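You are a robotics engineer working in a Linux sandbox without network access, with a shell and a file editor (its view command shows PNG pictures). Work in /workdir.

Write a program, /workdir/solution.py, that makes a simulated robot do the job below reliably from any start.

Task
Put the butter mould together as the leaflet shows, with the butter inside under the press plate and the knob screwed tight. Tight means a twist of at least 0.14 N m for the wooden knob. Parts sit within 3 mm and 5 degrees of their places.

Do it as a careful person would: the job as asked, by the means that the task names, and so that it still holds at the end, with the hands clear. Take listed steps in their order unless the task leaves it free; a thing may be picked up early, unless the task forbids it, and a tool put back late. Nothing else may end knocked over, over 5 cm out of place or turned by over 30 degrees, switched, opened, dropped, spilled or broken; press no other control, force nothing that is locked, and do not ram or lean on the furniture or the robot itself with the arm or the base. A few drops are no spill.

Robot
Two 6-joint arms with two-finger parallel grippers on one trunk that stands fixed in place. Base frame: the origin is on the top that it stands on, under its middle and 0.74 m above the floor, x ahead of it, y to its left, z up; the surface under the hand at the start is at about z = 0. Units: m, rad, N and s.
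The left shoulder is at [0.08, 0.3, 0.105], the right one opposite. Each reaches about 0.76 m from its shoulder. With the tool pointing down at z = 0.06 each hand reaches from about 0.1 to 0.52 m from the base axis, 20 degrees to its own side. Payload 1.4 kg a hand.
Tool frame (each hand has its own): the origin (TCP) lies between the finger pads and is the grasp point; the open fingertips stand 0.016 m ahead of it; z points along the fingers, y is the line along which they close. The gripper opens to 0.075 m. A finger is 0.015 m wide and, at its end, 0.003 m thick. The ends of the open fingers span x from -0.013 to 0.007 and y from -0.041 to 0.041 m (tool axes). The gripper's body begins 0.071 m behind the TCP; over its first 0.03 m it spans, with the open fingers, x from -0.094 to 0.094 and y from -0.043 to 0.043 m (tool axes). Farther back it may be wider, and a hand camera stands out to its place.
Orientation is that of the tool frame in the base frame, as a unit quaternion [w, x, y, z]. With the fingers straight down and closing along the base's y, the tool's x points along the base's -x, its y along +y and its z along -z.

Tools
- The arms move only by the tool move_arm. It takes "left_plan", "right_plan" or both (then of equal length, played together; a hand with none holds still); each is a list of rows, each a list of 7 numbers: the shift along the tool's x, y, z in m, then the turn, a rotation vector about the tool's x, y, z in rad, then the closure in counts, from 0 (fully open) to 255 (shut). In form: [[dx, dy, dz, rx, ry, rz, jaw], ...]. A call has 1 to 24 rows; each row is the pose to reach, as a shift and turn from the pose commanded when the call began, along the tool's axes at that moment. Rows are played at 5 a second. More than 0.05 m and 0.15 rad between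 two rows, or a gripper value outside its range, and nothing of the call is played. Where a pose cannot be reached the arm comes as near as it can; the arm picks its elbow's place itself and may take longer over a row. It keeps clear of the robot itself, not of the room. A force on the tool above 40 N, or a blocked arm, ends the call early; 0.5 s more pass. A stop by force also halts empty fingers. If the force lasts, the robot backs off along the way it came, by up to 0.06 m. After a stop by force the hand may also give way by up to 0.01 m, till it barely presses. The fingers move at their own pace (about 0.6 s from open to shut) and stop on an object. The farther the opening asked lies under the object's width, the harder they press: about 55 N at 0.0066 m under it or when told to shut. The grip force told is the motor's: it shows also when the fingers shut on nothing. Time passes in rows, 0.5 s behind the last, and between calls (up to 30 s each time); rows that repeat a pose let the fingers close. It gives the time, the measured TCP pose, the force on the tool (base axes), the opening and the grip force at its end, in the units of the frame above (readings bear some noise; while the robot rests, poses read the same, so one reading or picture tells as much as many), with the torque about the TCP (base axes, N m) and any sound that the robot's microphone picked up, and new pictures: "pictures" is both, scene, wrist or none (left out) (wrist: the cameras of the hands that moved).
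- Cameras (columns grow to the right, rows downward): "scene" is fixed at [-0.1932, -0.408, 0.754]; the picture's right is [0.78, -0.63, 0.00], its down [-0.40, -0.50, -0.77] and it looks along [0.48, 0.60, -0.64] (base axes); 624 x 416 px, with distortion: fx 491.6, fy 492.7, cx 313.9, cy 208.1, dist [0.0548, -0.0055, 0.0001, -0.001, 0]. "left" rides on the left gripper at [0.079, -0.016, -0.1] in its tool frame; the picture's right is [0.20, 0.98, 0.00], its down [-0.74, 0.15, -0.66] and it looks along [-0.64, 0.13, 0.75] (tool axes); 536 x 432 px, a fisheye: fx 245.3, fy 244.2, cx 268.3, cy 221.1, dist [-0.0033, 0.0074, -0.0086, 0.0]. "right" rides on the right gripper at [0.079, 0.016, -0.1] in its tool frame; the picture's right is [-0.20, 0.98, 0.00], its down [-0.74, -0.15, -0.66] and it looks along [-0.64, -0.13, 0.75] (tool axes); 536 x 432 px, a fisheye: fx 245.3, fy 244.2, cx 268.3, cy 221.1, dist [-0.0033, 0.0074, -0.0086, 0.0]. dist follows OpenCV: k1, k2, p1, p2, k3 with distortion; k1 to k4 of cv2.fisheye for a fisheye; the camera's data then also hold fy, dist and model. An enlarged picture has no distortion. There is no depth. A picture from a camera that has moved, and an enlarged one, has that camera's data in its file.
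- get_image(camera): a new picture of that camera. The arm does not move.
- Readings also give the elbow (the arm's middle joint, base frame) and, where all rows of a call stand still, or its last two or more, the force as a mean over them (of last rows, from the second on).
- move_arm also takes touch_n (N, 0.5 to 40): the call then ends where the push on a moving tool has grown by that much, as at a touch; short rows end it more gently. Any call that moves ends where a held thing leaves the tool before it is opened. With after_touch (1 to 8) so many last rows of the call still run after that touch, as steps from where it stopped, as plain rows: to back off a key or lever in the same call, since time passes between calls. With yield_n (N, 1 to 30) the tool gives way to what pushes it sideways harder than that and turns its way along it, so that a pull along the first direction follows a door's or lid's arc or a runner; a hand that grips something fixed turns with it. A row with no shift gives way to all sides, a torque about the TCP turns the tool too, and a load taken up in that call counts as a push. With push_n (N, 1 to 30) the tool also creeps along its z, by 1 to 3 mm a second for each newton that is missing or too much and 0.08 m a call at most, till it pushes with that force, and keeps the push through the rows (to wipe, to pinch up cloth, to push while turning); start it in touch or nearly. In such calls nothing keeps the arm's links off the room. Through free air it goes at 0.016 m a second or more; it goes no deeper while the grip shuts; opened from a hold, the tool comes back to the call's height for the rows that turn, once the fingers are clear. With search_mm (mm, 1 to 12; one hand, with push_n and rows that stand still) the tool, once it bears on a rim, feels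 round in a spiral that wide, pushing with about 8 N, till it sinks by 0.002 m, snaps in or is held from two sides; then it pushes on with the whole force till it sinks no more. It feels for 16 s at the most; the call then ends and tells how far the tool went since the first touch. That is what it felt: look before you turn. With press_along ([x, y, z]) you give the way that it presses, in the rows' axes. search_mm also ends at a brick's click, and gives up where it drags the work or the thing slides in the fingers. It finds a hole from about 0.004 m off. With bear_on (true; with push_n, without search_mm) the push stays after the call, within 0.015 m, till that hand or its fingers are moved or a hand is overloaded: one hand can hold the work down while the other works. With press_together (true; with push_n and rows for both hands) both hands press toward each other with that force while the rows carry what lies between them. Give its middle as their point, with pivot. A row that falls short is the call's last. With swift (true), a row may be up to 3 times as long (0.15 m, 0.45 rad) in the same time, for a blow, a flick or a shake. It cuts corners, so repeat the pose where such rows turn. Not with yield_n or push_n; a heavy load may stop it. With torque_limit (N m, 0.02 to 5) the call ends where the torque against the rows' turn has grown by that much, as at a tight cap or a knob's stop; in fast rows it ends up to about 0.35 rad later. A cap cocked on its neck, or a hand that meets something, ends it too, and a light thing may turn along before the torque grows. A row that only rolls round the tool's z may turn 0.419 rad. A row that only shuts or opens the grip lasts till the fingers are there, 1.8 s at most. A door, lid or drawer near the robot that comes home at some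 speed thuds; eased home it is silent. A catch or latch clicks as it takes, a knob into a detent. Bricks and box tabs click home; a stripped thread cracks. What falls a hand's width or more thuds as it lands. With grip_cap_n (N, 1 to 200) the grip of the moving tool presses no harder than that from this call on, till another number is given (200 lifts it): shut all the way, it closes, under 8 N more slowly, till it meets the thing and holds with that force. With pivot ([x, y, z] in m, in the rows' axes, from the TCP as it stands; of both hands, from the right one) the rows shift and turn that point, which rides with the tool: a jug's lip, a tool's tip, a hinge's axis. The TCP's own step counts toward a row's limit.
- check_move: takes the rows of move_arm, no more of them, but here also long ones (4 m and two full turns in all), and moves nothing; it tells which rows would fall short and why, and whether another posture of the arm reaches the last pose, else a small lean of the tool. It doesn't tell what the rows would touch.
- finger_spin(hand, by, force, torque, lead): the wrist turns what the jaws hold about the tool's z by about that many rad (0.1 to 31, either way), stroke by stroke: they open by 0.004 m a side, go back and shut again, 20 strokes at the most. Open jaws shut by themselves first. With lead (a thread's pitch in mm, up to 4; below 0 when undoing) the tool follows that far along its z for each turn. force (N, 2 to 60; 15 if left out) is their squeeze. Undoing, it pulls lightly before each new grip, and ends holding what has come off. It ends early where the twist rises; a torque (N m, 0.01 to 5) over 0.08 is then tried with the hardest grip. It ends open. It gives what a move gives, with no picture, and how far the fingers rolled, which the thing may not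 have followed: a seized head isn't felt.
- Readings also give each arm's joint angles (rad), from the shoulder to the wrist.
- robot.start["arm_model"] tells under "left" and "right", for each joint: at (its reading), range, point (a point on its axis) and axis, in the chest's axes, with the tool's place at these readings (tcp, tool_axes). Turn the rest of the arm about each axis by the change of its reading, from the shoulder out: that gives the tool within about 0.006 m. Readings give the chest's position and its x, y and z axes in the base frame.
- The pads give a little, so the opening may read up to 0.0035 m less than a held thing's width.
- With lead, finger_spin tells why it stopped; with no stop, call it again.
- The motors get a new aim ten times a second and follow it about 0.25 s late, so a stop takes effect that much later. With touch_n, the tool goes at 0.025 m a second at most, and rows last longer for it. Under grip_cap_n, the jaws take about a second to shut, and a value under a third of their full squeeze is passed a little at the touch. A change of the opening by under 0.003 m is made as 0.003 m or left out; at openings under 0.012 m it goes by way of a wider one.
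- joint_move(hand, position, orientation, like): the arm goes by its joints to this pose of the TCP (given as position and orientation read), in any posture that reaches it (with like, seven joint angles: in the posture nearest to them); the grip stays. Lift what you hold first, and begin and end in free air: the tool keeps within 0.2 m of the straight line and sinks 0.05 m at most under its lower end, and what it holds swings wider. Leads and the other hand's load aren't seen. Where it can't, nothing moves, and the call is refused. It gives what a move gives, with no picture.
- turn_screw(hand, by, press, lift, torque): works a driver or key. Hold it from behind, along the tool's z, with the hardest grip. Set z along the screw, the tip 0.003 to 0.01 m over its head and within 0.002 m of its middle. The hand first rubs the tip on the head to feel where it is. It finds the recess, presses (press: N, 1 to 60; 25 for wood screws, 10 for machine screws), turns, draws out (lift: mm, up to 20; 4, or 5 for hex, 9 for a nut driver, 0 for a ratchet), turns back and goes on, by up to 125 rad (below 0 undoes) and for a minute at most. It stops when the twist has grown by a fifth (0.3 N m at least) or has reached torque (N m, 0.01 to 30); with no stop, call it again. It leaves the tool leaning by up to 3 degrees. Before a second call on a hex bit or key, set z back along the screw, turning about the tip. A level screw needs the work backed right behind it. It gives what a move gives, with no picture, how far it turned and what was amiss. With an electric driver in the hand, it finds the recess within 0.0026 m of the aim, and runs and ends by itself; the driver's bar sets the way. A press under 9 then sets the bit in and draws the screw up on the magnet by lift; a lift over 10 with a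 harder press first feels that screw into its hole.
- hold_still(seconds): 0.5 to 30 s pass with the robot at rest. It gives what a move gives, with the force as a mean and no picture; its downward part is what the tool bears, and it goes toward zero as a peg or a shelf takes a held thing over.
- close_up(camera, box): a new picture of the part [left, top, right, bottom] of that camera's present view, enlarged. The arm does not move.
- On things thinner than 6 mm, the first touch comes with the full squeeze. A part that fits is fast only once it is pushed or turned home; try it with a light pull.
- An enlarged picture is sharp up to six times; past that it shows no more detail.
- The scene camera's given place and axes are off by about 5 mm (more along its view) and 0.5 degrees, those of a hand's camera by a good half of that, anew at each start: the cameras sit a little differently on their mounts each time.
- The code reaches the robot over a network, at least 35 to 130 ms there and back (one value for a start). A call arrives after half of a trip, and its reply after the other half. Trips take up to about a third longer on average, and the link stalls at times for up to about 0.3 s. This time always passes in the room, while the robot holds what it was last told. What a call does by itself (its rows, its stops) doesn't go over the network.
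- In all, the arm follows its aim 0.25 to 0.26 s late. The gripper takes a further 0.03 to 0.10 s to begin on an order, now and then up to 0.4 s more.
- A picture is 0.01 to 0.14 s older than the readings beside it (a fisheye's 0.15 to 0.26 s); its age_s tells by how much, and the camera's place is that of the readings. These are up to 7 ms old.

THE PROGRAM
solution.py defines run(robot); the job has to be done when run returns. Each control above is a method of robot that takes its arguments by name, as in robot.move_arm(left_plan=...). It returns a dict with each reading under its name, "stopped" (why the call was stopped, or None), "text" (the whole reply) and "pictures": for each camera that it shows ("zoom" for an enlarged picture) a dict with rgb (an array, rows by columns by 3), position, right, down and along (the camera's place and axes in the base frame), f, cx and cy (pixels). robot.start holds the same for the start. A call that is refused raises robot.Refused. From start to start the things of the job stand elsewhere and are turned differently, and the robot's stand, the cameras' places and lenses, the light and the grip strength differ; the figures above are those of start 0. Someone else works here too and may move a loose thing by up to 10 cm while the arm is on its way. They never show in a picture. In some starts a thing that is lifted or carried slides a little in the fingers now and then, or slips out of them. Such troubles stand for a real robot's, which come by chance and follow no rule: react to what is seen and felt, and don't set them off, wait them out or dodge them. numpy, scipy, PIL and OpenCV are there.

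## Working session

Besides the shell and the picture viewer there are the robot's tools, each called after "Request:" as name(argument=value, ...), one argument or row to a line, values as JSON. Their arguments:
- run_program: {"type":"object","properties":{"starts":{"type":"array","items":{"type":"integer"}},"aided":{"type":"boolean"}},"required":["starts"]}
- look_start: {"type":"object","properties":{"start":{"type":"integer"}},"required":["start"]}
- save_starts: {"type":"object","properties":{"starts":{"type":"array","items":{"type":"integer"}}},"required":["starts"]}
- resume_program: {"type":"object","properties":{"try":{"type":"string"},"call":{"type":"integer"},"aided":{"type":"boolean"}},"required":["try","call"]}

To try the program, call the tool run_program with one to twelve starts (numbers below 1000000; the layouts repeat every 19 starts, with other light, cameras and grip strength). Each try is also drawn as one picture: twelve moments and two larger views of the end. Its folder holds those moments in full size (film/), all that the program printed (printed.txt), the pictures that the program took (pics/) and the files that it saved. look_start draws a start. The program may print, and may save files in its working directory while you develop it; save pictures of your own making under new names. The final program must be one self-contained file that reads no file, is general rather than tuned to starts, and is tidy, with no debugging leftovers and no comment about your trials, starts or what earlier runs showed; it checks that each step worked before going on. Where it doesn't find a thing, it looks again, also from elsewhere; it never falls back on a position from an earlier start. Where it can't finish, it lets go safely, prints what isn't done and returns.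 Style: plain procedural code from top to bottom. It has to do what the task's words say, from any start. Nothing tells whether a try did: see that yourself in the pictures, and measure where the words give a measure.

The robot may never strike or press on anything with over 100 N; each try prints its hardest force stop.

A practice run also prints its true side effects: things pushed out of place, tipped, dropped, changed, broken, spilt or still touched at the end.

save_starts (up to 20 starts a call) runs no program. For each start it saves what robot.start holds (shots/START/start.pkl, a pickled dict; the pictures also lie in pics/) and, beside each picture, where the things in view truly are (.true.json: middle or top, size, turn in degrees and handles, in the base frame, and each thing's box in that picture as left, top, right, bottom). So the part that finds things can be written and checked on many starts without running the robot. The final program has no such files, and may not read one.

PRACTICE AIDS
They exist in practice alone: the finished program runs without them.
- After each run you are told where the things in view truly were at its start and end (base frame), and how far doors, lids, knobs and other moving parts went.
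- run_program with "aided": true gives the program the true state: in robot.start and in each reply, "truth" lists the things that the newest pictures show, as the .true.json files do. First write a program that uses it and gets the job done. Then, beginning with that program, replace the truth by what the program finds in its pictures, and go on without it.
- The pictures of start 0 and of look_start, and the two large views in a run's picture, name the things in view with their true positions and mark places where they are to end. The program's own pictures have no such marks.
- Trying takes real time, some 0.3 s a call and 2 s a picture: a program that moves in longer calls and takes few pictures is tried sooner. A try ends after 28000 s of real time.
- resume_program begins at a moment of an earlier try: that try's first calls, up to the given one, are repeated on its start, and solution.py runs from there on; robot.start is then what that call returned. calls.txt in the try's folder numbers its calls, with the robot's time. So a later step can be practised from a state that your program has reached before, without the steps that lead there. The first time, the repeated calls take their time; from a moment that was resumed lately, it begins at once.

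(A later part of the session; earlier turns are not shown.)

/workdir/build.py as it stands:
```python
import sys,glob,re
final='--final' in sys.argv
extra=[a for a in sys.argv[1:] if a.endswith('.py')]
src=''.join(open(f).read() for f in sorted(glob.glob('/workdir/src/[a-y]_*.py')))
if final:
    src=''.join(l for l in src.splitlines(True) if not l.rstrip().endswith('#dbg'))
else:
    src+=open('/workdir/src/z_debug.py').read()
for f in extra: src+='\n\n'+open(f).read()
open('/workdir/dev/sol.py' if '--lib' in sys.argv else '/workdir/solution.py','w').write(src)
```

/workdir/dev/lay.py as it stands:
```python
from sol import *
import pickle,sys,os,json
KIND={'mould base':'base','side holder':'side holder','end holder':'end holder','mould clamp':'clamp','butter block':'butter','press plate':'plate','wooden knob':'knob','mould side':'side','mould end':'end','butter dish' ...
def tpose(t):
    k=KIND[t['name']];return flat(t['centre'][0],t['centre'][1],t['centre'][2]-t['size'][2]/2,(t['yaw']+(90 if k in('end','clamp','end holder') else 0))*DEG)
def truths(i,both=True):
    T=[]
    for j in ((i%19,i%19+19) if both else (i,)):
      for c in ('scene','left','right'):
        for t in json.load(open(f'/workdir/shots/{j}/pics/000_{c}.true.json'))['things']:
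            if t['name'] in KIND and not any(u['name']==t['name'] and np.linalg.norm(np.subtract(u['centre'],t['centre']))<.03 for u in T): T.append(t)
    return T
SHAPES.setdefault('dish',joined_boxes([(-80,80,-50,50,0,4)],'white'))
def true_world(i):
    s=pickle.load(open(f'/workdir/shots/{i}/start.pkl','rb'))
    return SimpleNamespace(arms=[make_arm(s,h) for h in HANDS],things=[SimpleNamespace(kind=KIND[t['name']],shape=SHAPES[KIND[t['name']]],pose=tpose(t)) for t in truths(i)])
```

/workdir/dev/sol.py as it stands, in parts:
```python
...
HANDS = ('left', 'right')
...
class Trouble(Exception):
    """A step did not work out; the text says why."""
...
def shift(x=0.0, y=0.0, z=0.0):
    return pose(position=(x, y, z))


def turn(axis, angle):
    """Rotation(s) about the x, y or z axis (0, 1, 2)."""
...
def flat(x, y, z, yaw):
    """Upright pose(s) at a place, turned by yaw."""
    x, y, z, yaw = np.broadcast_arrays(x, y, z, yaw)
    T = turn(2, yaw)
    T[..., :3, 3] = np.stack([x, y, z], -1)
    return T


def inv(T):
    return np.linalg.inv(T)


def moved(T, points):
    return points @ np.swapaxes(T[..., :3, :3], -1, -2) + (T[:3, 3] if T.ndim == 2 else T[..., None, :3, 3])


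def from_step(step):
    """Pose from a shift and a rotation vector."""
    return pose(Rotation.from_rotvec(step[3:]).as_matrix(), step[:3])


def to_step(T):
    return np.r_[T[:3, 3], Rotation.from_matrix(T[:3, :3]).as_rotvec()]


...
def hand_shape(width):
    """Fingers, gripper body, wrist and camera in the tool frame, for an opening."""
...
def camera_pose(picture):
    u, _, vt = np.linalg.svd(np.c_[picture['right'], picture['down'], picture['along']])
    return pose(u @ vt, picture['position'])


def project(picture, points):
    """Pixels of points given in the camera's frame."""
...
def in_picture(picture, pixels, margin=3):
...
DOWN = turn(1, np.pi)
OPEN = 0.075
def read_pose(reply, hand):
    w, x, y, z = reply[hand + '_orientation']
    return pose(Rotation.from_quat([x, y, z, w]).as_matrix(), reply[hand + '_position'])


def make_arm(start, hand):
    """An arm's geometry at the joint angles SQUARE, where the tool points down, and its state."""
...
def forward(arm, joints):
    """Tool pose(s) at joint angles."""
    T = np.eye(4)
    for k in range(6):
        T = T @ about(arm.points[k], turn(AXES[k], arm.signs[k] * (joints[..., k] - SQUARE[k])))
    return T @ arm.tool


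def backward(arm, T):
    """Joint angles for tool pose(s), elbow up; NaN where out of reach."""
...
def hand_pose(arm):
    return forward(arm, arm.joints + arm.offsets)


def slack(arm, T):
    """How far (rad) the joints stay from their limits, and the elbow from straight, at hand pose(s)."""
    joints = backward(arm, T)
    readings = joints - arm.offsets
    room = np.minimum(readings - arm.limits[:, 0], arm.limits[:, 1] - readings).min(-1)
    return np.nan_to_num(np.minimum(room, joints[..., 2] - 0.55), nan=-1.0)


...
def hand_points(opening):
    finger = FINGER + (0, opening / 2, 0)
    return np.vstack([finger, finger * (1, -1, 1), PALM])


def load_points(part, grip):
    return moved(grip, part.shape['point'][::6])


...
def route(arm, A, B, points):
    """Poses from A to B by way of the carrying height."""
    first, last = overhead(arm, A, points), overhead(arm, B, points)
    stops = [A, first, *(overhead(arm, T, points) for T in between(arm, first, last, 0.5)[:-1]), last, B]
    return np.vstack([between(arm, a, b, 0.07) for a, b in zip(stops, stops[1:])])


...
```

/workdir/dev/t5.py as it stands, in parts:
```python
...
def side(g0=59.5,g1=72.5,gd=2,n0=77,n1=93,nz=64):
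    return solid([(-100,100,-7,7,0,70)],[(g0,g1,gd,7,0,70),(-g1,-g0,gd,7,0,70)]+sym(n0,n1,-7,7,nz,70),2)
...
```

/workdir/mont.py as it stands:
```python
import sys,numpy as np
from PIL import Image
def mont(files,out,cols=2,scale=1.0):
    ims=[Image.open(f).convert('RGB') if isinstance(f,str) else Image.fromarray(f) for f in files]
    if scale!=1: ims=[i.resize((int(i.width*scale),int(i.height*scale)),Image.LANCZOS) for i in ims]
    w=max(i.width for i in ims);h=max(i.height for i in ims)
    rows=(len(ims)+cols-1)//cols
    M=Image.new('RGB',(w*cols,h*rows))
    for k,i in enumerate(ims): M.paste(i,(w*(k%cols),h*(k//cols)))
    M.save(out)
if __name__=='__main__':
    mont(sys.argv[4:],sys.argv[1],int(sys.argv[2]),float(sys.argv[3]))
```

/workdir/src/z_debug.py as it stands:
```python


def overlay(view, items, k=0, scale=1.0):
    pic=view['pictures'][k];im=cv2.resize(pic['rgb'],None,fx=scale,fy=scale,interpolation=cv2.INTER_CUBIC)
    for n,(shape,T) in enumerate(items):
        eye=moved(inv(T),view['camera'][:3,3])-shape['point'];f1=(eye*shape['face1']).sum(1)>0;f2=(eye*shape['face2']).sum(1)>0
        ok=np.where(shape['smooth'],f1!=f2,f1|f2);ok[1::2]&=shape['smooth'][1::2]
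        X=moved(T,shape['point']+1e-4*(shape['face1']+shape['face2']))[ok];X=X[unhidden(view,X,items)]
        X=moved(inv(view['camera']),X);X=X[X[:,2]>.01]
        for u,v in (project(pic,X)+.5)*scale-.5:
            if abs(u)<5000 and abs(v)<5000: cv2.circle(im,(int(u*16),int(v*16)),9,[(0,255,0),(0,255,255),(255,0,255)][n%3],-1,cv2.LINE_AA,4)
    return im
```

```bash
cd /workdir; cat > src/e_move.py <<'E'


# ---------------------------------------------------------------- moving and looking

def note(world, reply):
    """Takes over the readings of a reply."""
    for arm in world.arms:
        arm.joints = backward(arm, read_pose(reply, arm.hand))
        arm.width = reply[arm.hand + '_width']
    return reply


def call(world, arm, steps, **options):
    """One move_arm call with these steps from the pose last commanded, at the arm's opening."""
    jaw = round(255 * (1 - arm.opening / OPEN))
    rows = [[*map(float, step), jaw] for step in steps]
    return note(world, world.robot.move_arm(**{arm.hand + '_plan': rows}, **options))


def follow(world, arm, poses, stride=0.035):
    """Moves the hand along a dense path through free air."""
    aims = forward(arm, backward(arm, poses) - arm.offsets)
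    if np.isnan(aims).any():
        raise Trouble('the way is out of reach')
    origin = forward(arm, arm.joints)
    while len(aims):
        steps = np.array([to_step(T) for T in inv(origin) @ aims])
        rows, done = [np.zeros(6)], 0
        while done < len(aims) and len(rows) < 21:
            ahead = steps[done:] - rows[-1]
            sizes = np.maximum(np.linalg.norm(ahead[:, :3], axis=1) / stride, np.linalg.norm(ahead[:, 3:], axis=1) / 0.14)
            within = np.argmax(np.r_[sizes, 2] > 1)
            rows.append(steps[done + within - 1] if within else rows[-1] + ahead[0] / np.ceil(sizes[0]))
            done += within
        aims, origin = aims[done:], origin @ from_step(rows[-1])
        reply = call(world, arm, rows[1:] + rows[-1:] * (not len(aims)))
        if reply['stopped']:
            raise Trouble('the move was stopped: ' + reply['stopped'])


def carried_points(arm):
    points = hand_points(max(arm.width, arm.opening))
    return np.vstack([points, load_points(arm.holds, arm.grip)]) if arm.holds else points


def travel(world, arm, T):
    """Brings the hand to a pose by way of the carrying height."""
    follow(world, arm, route(arm, hand_pose(arm), T, carried_points(arm)))


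def station(arm, bearing, radius, height, roll=0.0, lean=0.0):
    """A hand pose round the arm's foot; a positive bearing is toward the arm's own side."""
    return (flat(*arm.points[0, :2], 0, arm.side * bearing) @ shift(radius, 0, height)
            @ turn(1, -lean) @ turn(2, arm.side * roll) @ DOWN)


def look(world, arm):
    """A view from the hand's camera."""
    picture = world.robot.get_image(camera=arm.hand)['pictures'][arm.hand]
    arm.joints = backward(arm, camera_pose(picture) @ inv(arm.given_mount))
    view = {'pictures': [picture], 'arm': arm, 'joints': arm.joints, 'hand': hand_shape(arm.width)}
    return posed(view)


def posed(view):
    """Sets a view's camera and hand where the arm's present calibration puts them."""
    arm = view['arm']
    hand = forward(arm, view['joints'] + arm.offsets)
    view.update(camera=hand @ arm.mount, screens=[(view['hand'], hand)])
    return view


def enlarge(world, view, points, least=90):
    """Adds to the view an enlarged picture of what lies round some points."""
    whole = view['pictures'][0]
    pixels = project(whole, moved(inv(view['camera']), np.reshape(points, (-1, 3))))
    pixels = pixels[in_picture(whole, pixels)]
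    if len(pixels):
        middle = (pixels.min(0) + pixels.max(0)) / 2
        half = max(least, np.ptp(pixels, axis=0).max() + 12) / 2
        corner = np.clip(middle - half, 0, np.array(whole['rgb'].shape[1::-1]) - 2 * half)
        box = [int(v) for v in (*corner, *(corner + 2 * half))]
        view['pictures'].append(world.robot.close_up(camera=view['arm'].hand, box=box)['pictures']['zoom'])


# Where each hand stands for the first look round: bearing, radius, height, roll and lean.
SURVEY = ((0.1, 0.38, 0.16, 0.0, 0.2), (0.3, 0.35, 0.155, 1.2, 0.0), (0.9, 0.21, 0.15, 0.0, 0.0),
          (0.0, 0.2, 0.15, 0.0, 0.0), (-0.9, 0.22, 0.15, 0.0, 0.0), (-0.75, 0.34, 0.15, 0.9, 0.05),
          (-0.1, 0.36, 0.155, -1.4, 0.0))
REST = (0.9, 0.2, 0.155)
E
cat > dev/x_collect.py <<'E'
def run(robot):
    import pickle
    world=SimpleNamespace(robot=robot,arms=[make_arm(robot.start,h) for h in HANDS],things=[])
    V=[]
    for arm in world.arms[::-1]:
        for s in SURVEY:
            T=station(arm,*s)
            if slack(arm,T)<.02: print('slack',s,slack(arm,T))
            travel(world,arm,T);v=look(world,arm);V.append((arm.hand,v['joints'],v['pictures'][0]))
        travel(world,arm,station(arm,*REST))
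    pickle.dump((robot.start,V,robot.get_image(camera='scene')['pictures']['scene']),open('log.pkl','wb'))
E
python3 build.py --lib; python3 build.py dev/x_collect.py; cd dev; python3 - <<'E'
from lay import *
import time
np.set_printoptions(suppress=True,linewidth=200,precision=2)
w=true_world(0)
for a in w.arms:
    print([round(float(slack(a,station(a,*s))),2) for s in SURVEY+(REST,)])
    A=hand_pose(a);t0=time.time()
    for s in SURVEY:
        B=station(a,*s);R=route(a,A,B,hand_points(.075));A=B;print(len(R),R[:,2,3].min().round(3),slack(a,R).min().round(2),end=' | ')
    print(time.time()-t0)
E
```

```text
[0.17, 0.02, 0.12, 0.12, 0.12, 0.11, 0.02, 0.1]
6 0.112 0.12 | 20 0.155 0.02 | 20 0.15 0.08 | 16 0.15 0.12 | 16 0.15 0.12 | 14 0.15 0.11 | 32 0.15 0.02 | 0.1480729579925537
[0.17, 0.02, 0.12, 0.12, 0.12, 0.11, 0.02, 0.1]
4 0.122 0.1 | 20 0.155 0.02 | 20 0.15 0.08 | 16 0.15 0.12 | 16 0.15 0.12 | 14 0.15 0.11 | 32 0.15 0.02 | 0.1513843536376953
```

```bash
cd /workdir; sed -i 's/(0.3, 0.35, 0.155, 1.2, 0.0)/(0.3, 0.35, 0.155, 1.2, 0.08)/; s/(-0.1, 0.36, 0.155, -1.4, 0.0)/(-0.1, 0.35, 0.15, -1.4, 0.06)/' src/e_move.py; python3 build.py dev/x_collect.py
```

```text
(no output)
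```

Request:
run_program(
  starts=[0,1,2,3,4,5,6,7,8,9],
  aided=true,
)

```text
start 0: the program ran to its end; ended at 52 s after 33 calls; force stops 0; side effects: none; picture: runs/009_start0/film.png
truly, at the start (base frame, m): mould base middle [0.387, 0.336, 0.011], turned 26.0 degrees; mould side middle [0.215, 0.617, 0.045], turned 66.0 degrees; mould end middle [0.447, 0.556, 0.04], turned -102.0 degrees; mould clamp middle [0.165, 0.265, 0.02], turned -169.0 degrees; mould side middle [0.269, 0.592, 0.045], turned 66.0 degrees; mould end middle [0.435, 0.497, 0.04], turned -102.0 degrees; mould clamp middle [0.536, -0.099, 0.02], turned -16.0 degrees; butter block middle [0.44, 0.036, 0.029], turned -90.0 degrees; press plate middle [0.373, -0.167, 0.016], turned 59.0 degrees; wooden knob middle [0.139, -0.062, 0.019], turned -21.0 degrees; leaflet middle [0.644, 0.272, 0.133], turned -88.0 degrees; end holder middle [0.441, 0.526, 0.012], turned -102.0 degrees; butter dish middle [0.44, 0.036, 0.005], turned -90.0 degrees; side holder middle [0.242, 0.605, 0.012], turned -114.0 degrees
truly, at the end (base frame, m): mould base middle [0.387, 0.336, 0.011], turned 26.0 degrees; mould end middle [0.447, 0.556, 0.04], turned -102.0 degrees; mould clamp middle [0.165, 0.265, 0.02], turned -169.0 degrees; mould side middle [0.269, 0.592, 0.045], turned 66.0 degrees; mould end middle [0.435, 0.497, 0.04], turned -102.0 degrees; mould clamp middle [0.536, -0.099, 0.02], turned -16.0 degrees; butter block middle [0.44, 0.036, 0.029], turned -90.0 degrees; press plate middle [0.373, -0.167, 0.016], turned 59.0 degrees; wooden knob middle [0.139, -0.062, 0.019], turned -21.0 degrees; side holder middle [0.242, 0.605, 0.012], turned -114.0 degrees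; end holder middle [0.441, 0.526, 0.012], turned -102.0 degrees

start 1: the program ran to its end; ended at 53 s after 33 calls; force stops 0; side effects: none; picture: runs/009_start1/film.png
truly, at the start (base frame, m): mould base middle [0.296, 0.056, 0.011], turned -70.0 degrees; mould side middle [0.192, 0.408, 0.045], turned 111.0 degrees; mould end middle [0.397, 0.32, 0.04], turned -57.0 degrees; mould clamp middle [0.444, 0.106, 0.02], turned -3.0 degrees; mould side middle [0.248, 0.43, 0.045], turned 111.0 degrees; mould end middle [0.429, 0.27, 0.04], turned -57.0 degrees; mould clamp middle [0.109, -0.09, 0.02], turned -102.0 degrees; butter block middle [0.469, -0.092, 0.029], turned -87.0 degrees; press plate middle [0.289, -0.313, 0.016], turned 14.0 degrees; wooden knob middle [0.471, -0.313, 0.019], turned -165.0 degrees; side holder middle [0.22, 0.419, 0.012], turned -69.0 degrees; butter dish middle [0.469, -0.092, 0.005], turned -87.0 degrees; end holder middle [0.413, 0.295, 0.012], turned -57.0 degrees; leaflet middle [0.651, 0.055, 0.133], turned -94.0 degrees; scrubbing brush middle [0.71, 0.573, 0.042], turned -96.0 degrees
truly, at the end (base frame, m): mould base middle [0.296, 0.056, 0.011], turned -70.0 degrees; mould side middle [0.192, 0.408, 0.045], turned 111.0 degrees; mould end middle [0.397, 0.32, 0.04], turned -57.0 degrees; mould clamp middle [0.444, 0.106, 0.02], turned -3.0 degrees; mould side middle [0.248, 0.43, 0.045], turned 111.0 degrees; mould end middle [0.429, 0.27, 0.04], turned -57.0 degrees; mould clamp middle [0.109, -0.09, 0.02], turned -102.0 degrees; butter block middle [0.469, -0.092, 0.029], turned -87.0 degrees; press plate middle [0.289, -0.313, 0.016], turned 14.0 degrees; wooden knob middle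 [0.471, -0.313, 0.019], turned -165.0 degrees; side holder middle [0.22, 0.419, 0.012], turned -69.0 degrees; end holder middle [0.413, 0.295, 0.012], turned -57.0 degrees

start 2: the program ran to its end; ended at 51 s after 33 calls; force stops 0; side effects: none; picture: runs/009_start2/film.png
truly, at the start (base frame, m): mould base middle [0.228, 0.051, 0.011], turned -31.0 degrees; mould side middle [0.212, 0.358, 0.045], turned 81.0 degrees; mould end middle [0.47, 0.317, 0.04], turned -92.0 degrees; mould clamp middle [0.202, -0.151, 0.02], turned -173.0 degrees; mould side middle [0.271, 0.348, 0.045], turned 81.0 degrees; mould end middle [0.468, 0.257, 0.04], turned -92.0 degrees; mould clamp middle [0.244, -0.422, 0.02], turned -102.0 degrees; butter block middle [0.393, -0.167, 0.029], turned -95.0 degrees; press plate middle [0.274, -0.301, 0.016], turned -4.0 degrees; wooden knob middle [0.487, -0.272, 0.019], turned 109.0 degrees; end holder middle [0.469, 0.287, 0.012], turned -92.0 degrees; butter dish middle [0.393, -0.167, 0.005], turned -95.0 degrees; side holder middle [0.241, 0.353, 0.012], turned -99.0 degrees; scrubbing brush middle [0.66, 0.523, 0.042], turned -96.0 degrees; leaflet middle [0.616, -0.003, 0.133], turned -93.0 degrees
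truly, at the end (base frame, m): mould base middle [0.228, 0.051, 0.011], turned -31.0 degrees; mould side middle [0.212, 0.358, 0.045], turned 81.0 degrees; mould end middle [0.47, 0.317, 0.04], turned -92.0 degrees; mould clamp middle [0.202, -0.151, 0.02], turned -173.0 degrees; mould side middle [0.271, 0.348, 0.045], turned 81.0 degrees; mould end middle [0.468, 0.257, 0.04], turned -92.0 degrees; mould clamp middle [0.244, -0.422, 0.02], turned -102.0 degrees; butter block middle [0.393, -0.167, 0.029], turned -95.0 degrees; press plate middle [0.274, -0.301, 0.016], turned -4.0 degrees; wooden knob middle [0.487, -0.272, 0.019], turned 109.0 degrees; side holder middle [0.241, 0.353, 0.012], turned -99.0 degrees; end holder middle [0.469, 0.287, 0.012], turned -92.0 degrees; butter dish middle [0.393, -0.167, 0.005], turned -95.0 degrees

start 3: the program ran to its end; ended at 51 s after 33 calls; force stops 0; side effects: none; picture: runs/009_start3/film.png
truly, at the start (base frame, m): mould base middle [0.348, 0.376, 0.011], turned 175.0 degrees; mould side middle [0.262, 0.634, 0.045], turned 76.0 degrees; mould end middle [0.504, 0.566, 0.04], turned -100.0 degrees; mould clamp middle [0.347, 0.233, 0.02], turned 22.0 degrees; mould side middle [0.32, 0.62, 0.045], turned 76.0 degrees; mould end middle [0.494, 0.507, 0.04], turned -100.0 degrees; mould clamp middle [0.259, 0.198, 0.02], turned -132.0 degrees; butter block middle [0.401, 0.013, 0.029], turned -78.0 degrees; press plate middle [0.178, 0.024, 0.016], turned -8.0 degrees; wooden knob middle [0.512, 0.278, 0.019], turned -9.0 degrees; leaflet middle [0.657, 0.238, 0.133], turned -88.0 degrees; end holder middle [0.499, 0.537, 0.012], turned -100.0 degrees; butter dish middle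 [0.401, 0.013, 0.005], turned -78.0 degrees; side holder middle [0.291, 0.627, 0.012], turned -104.0 degrees
truly, at the end (base frame, m): mould base middle [0.348, 0.376, 0.011], turned 175.0 degrees; mould side middle [0.262, 0.634, 0.045], turned 76.0 degrees; mould end middle [0.504, 0.566, 0.04], turned -100.0 degrees; mould clamp middle [0.347, 0.233, 0.02], turned 22.0 degrees; mould side middle [0.32, 0.62, 0.045], turned 76.0 degrees; mould end middle [0.494, 0.507, 0.04], turned -100.0 degrees; mould clamp middle [0.259, 0.198, 0.02], turned -132.0 degrees; butter block middle [0.401, 0.013, 0.029], turned -78.0 degrees; press plate middle [0.178, 0.024, 0.016], turned -8.0 degrees; wooden knob middle [0.512, 0.278, 0.019], turned -9.0 degrees; side holder middle [0.291, 0.627, 0.012], turned -104.0 degrees; end holder middle [0.499, 0.537, 0.012], turned -100.0 degrees

start 4: the program ran to its end; ended at 50 s after 33 calls; force stops 0; side effects: none; picture: runs/009_start4/film.png
truly, at the start (base frame, m): mould base middle [0.227, -0.047, 0.011], turned -173.0 degrees; mould side middle [0.184, 0.187, 0.045], turned 78.0 degrees; mould end middle [0.414, 0.203, 0.04], turned -65.0 degrees; mould clamp middle [0.335, -0.283, 0.02], turned -13.0 degrees; mould side middle [0.242, 0.175, 0.045], turned 78.0 degrees; mould end middle [0.439, 0.149, 0.04], turned -65.0 degrees; mould clamp middle [0.477, 0.02, 0.02], turned 27.0 degrees; butter block middle [0.459, -0.212, 0.029], turned -86.0 degrees; press plate middle [0.208, -0.364, 0.016], turned -137.0 degrees; wooden knob middle [0.555, -0.293, 0.019], turned 172.0 degrees; butter dish middle [0.459, -0.212, 0.005], turned -86.0 degrees; end holder middle [0.427, 0.176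, 0.012], turned -65.0 degrees; side holder middle [0.213, 0.181, 0.012], turned -102.0 degrees; leaflet middle [0.672, 0.049, 0.133], turned -91.0 degrees; scrubbing brush middle [0.71, 0.473, 0.042], turned -96.0 degrees
truly, at the end (base frame, m): mould base middle [0.227, -0.047, 0.011], turned -173.0 degrees; mould side middle [0.184, 0.187, 0.045], turned 78.0 degrees; mould end middle [0.414, 0.203, 0.04], turned -65.0 degrees; mould clamp middle [0.335, -0.283, 0.02], turned -13.0 degrees; mould side middle [0.242, 0.175, 0.045], turned 78.0 degrees; mould end middle [0.439, 0.149, 0.04], turned -65.0 degrees; mould clamp middle [0.477, 0.02, 0.02], turned 27.0 degrees; butter block middle [0.459, -0.212, 0.029], turned -86.0 degrees; press plate middle [0.208, -0.364, 0.016], turned -137.0 degrees; wooden knob middle [0.555, -0.293, 0.019], turned 172.0 degrees; side holder middle [0.213, 0.181, 0.012], turned -102.0 degrees; end holder middle [0.427, 0.176, 0.012], turned -65.0 degrees; butter dish middle [0.459, -0.212, 0.005], turned -86.0 degrees

start 5: the program ran to its end; ended at 54 s after 33 calls; force stops 0; side effects: none; picture: runs/009_start5/film.png
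truly, at the start (base frame, m): mould base middle [0.277, 0.307, 0.011], turned -157.0 degrees; mould side middle [0.193, 0.583, 0.045], turned 116.0 degrees; mould end middle [0.402, 0.558, 0.04], turned -55.0 degrees; mould clamp middle [0.164, 0.116, 0.02], turned 78.0 degrees; mould side middle [0.247, 0.609, 0.045], turned 116.0 degrees; mould end middle [0.436, 0.509, 0.04], turned -55.0 degrees; mould clamp middle [0.315, 0.109, 0.02], turned 128.0 degrees; butter block middle [0.45, 0.036, 0.029], turned -91.0 degrees; press plate middle [0.139, -0.089, 0.016], turned 15.0 degrees; wooden knob middle [0.324, -0.098, 0.019], turned 43.0 degrees; leaflet middle [0.639, 0.325, 0.133], turned -93.0 degrees; end holder middle [0.419, 0.534, 0.012], turned -55.0 degrees; butter dish middle [0.45, 0.036, 0.005], turned -91.0 degrees; side holder middle [0.22, 0.596, 0.012], turned -64.0 degrees
truly, at the end (base frame, m): mould base middle [0.277, 0.307, 0.011], turned -157.0 degrees; mould side middle [0.193, 0.583, 0.045], turned 116.0 degrees; mould end middle [0.402, 0.558, 0.04], turned -55.0 degrees; mould clamp middle [0.164, 0.116, 0.02], turned 78.0 degrees; mould side middle [0.247, 0.609, 0.045], turned 116.0 degrees; mould end middle [0.436, 0.509, 0.04], turned -55.0 degrees; mould clamp middle [0.315, 0.109, 0.02], turned 128.0 degrees; butter block middle [0.45, 0.036, 0.029], turned -91.0 degrees; press plate middle [0.139, -0.089, 0.016], turned 15.0 degrees; wooden knob middle [0.324, -0.098, 0.019], turned 43.0 degrees; side holder middle [0.22, 0.596, 0.012], turned -64.0 degrees; end holder middle [0.419, 0.534, 0.012], turned -55.0 degrees

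start 6: the program ran to its end; ended at 51 s after 33 calls; force stops 0; side effects: none; picture: runs/009_start6/film.png
truly, at the start (base frame, m): mould base middle [0.239, 0.212, 0.011], turned 81.0 degrees; mould side middle [0.167, 0.479, 0.045], turned 106.0 degrees; mould end middle [0.447, 0.378, 0.04], turned -115.0 degrees; mould clamp middle [0.336, -0.039, 0.02], turned -163.0 degrees; mould side middle [0.225, 0.495, 0.045], turned 106.0 degrees; mould end middle [0.422, 0.323, 0.04], turned -115.0 degrees; mould clamp middle [0.455, -0.149, 0.02], turned 48.0 degrees; butter block middle [0.482, 0.026, 0.029], turned -88.0 degrees; press plate middle [0.222, -0.027, 0.016], turned -118.0 degrees; wooden knob middle [0.38, 0.121, 0.019], turned 100.0 degrees; end holder middle [0.434, 0.35, 0.012], turned -115.0 degrees; leaflet middle [0.66, 0.227, 0.133], turned -91.0 degrees; side holder middle [0.196, 0.487, 0.012], turned -74.0 degrees; butter dish middle [0.482, 0.026, 0.005], turned -88.0 degrees
truly, at the end (base frame, m): mould base middle [0.239, 0.212, 0.011], turned 81.0 degrees; mould side middle [0.167, 0.479, 0.045], turned 106.0 degrees; mould end middle [0.447, 0.378, 0.04], turned -115.0 degrees; mould clamp middle [0.336, -0.039, 0.02], turned -163.0 degrees; mould side middle [0.225, 0.495, 0.045], turned 106.0 degrees; mould end middle [0.422, 0.323, 0.04], turned -115.0 degrees; mould clamp middle [0.455, -0.149, 0.02], turned 48.0 degrees; butter block middle [0.482, 0.026, 0.029], turned -88.0 degrees; press plate middle [0.222, -0.027, 0.016], turned -118.0 degrees; wooden knob middle [0.38, 0.121, 0.019], turned 100.0 degrees; side holder middle [0.196, 0.487, 0.012], turned -74.0 degrees; end holder middle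 [0.434, 0.35, 0.012], turned -115.0 degrees

start 7: the program ran to its end; ended at 56 s after 33 calls; force stops 0; side effects: none; picture: runs/009_start7/film.png
truly, at the start (base frame, m): mould base middle [0.356, 0.331, 0.011], turned 3.0 degrees; mould side middle [0.227, 0.528, 0.045], turned 117.0 degrees; mould end middle [0.449, 0.529, 0.04], turned -58.0 degrees; mould clamp middle [0.337, -0.133, 0.02], turned -51.0 degrees; mould side middle [0.281, 0.556, 0.045], turned 117.0 degrees; mould end middle [0.48, 0.478, 0.04], turned -58.0 degrees; mould clamp middle [0.327, 0.171, 0.02], turned -86.0 degrees; butter block middle [0.472, 0.057, 0.029], turned -85.0 degrees; press plate middle [0.327, -0.014, 0.016], turned -16.0 degrees; wooden knob middle [0.342, 0.063, 0.019], turned -174.0 degrees; side holder middle [0.254, 0.542, 0.012], turned -63.0 degrees; end holder middle [0.465, 0.503, 0.012], turned -58.0 degrees; butter dish middle [0.472, 0.057, 0.005], turned -85.0 degrees
truly, at the end (base frame, m): mould base middle [0.356, 0.331, 0.011], turned 3.0 degrees; mould side middle [0.227, 0.528, 0.045], turned 117.0 degrees; mould end middle [0.449, 0.529, 0.04], turned -58.0 degrees; mould clamp middle [0.337, -0.133, 0.02], turned -51.0 degrees; mould side middle [0.281, 0.556, 0.045], turned 117.0 degrees; mould end middle [0.48, 0.478, 0.04], turned -58.0 degrees; mould clamp middle [0.327, 0.171, 0.02], turned -86.0 degrees; butter block middle [0.472, 0.057, 0.029], turned -85.0 degrees; press plate middle [0.327, -0.014, 0.016], turned -16.0 degrees; wooden knob middle [0.342, 0.063, 0.019], turned -174.0 degrees; side holder middle [0.254, 0.542, 0.012], turned -63.0 degrees; end holder middle [0.465, 0.503,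 0.012], turned -58.0 degrees

start 8: the program ran to its end; ended at 52 s after 33 calls; force stops 0; side effects: none; picture: runs/009_start8/film.png
truly, at the start (base frame, m): mould base middle [0.287, 0.02, 0.011], turned -179.0 degrees; mould side middle [0.205, 0.26, 0.045], turned 84.0 degrees; mould end middle [0.468, 0.196, 0.04], turned -79.0 degrees; mould clamp middle [0.326, -0.144, 0.02], turned 9.0 degrees; mould side middle [0.265, 0.253, 0.045], turned 84.0 degrees; mould end middle [0.48, 0.137, 0.04], turned -79.0 degrees; mould clamp middle [0.2, -0.349, 0.02], turned 141.0 degrees; butter block middle [0.469, -0.229, 0.029], turned -85.0 degrees; press plate middle [0.445, -0.411, 0.016], turned -34.0 degrees; wooden knob middle [0.272, -0.218, 0.019], turned 131.0 degrees; butter dish middle [0.469, -0.229, 0.005], turned -85.0 degrees; end holder middle [0.474, 0.167, 0.012], turned -79.0 degrees; side holder middle [0.235, 0.257, 0.012], turned -96.0 degrees; leaflet middle [0.65, -0.05, 0.133], turned -92.0 degrees; scrubbing brush middle [0.71, 0.473, 0.042], turned -96.0 degrees
truly, at the end (base frame, m): mould base middle [0.287, 0.02, 0.011], turned -179.0 degrees; mould side middle [0.205, 0.26, 0.045], turned 84.0 degrees; mould end middle [0.468, 0.196, 0.04], turned -79.0 degrees; mould clamp middle [0.326, -0.144, 0.02], turned 9.0 degrees; mould side middle [0.265, 0.253, 0.045], turned 84.0 degrees; mould end middle [0.48, 0.137, 0.04], turned -79.0 degrees; mould clamp middle [0.2, -0.349, 0.02], turned 141.0 degrees; butter block middle [0.469, -0.229, 0.029], turned -85.0 degrees; press plate middle [0.445, -0.411, 0.016], turned -34.0 degrees; wooden knob middle [0.272, -0.218, 0.019], turned 131.0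 degrees; side holder middle [0.235, 0.257, 0.012], turned -96.0 degrees; butter dish middle [0.469, -0.229, 0.005], turned -85.0 degrees; end holder middle [0.474, 0.167, 0.012], turned -79.0 degrees

start 9: the program ran to its end; ended at 52 s after 33 calls; force stops 0; side effects: none; picture: runs/009_start9/film.png
truly, at the start (base frame, m): mould base middle [0.324, 0.031, 0.011], turned 82.0 degrees; mould side middle [0.217, 0.332, 0.045], turned 72.0 degrees; mould end middle [0.486, 0.261, 0.04], turned -90.0 degrees; mould clamp middle [0.256, -0.185, 0.02], turned -37.0 degrees; mould side middle [0.274, 0.313, 0.045], turned 72.0 degrees; mould end middle [0.485, 0.201, 0.04], turned -90.0 degrees; mould clamp middle [0.455, -0.034, 0.02], turned -174.0 degrees; butter block middle [0.418, -0.208, 0.029], turned -103.0 degrees; press plate middle [0.298, -0.361, 0.016], turned -12.0 degrees; wooden knob middle [0.413, -0.392, 0.019], turned 143.0 degrees; butter dish middle [0.418, -0.208, 0.005], turned -103.0 degrees; end holder middle [0.486, 0.231, 0.012], turned -90.0 degrees; side holder middle [0.245, 0.322, 0.012], turned -108.0 degrees; leaflet middle [0.623, -0.07, 0.133], turned -95.0 degrees; scrubbing brush middle [0.71, 0.473, 0.042], turned -96.0 degrees
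truly, at the end (base frame, m): mould base middle [0.324, 0.031, 0.011], turned 82.0 degrees; mould side middle [0.217, 0.332, 0.045], turned 72.0 degrees; mould end middle [0.486, 0.261, 0.04], turned -90.0 degrees; mould clamp middle [0.256, -0.185, 0.02], turned -37.0 degrees; mould side middle [0.274, 0.313, 0.045], turned 72.0 degrees; mould end middle [0.485, 0.201, 0.04], turned -90.0 degrees; mould clamp middle [0.455, -0.034, 0.02], turned -174.0 degrees; butter block middle [0.418, -0.208, 0.029], turned -103.0 degrees; press plate middle [0.298, -0.361, 0.016], turned -12.0 degrees; wooden knob middle [0.413, -0.392, 0.019], turned 143.0 degrees; side holder middle [0.245, 0.322, 0.012], turned -108.0 degrees; butter dish middle [0.418, -0.208, 0.005], turned -103.0 degrees; end holder middle [0.486, 0.231, 0.012], turned -90.0 degrees
```

```bash
cd /workdir; python3 - <<'E'
import pickle,numpy as np
from mont import mont
s,V,sc=pickle.load(open('runs/009_start3/log.pkl','rb'))
mont([v[2]['rgb'] for v in V]+[sc['rgb'][:,:536]],'pics/a.png',5,.7)
E
```

```text
(no output)
```

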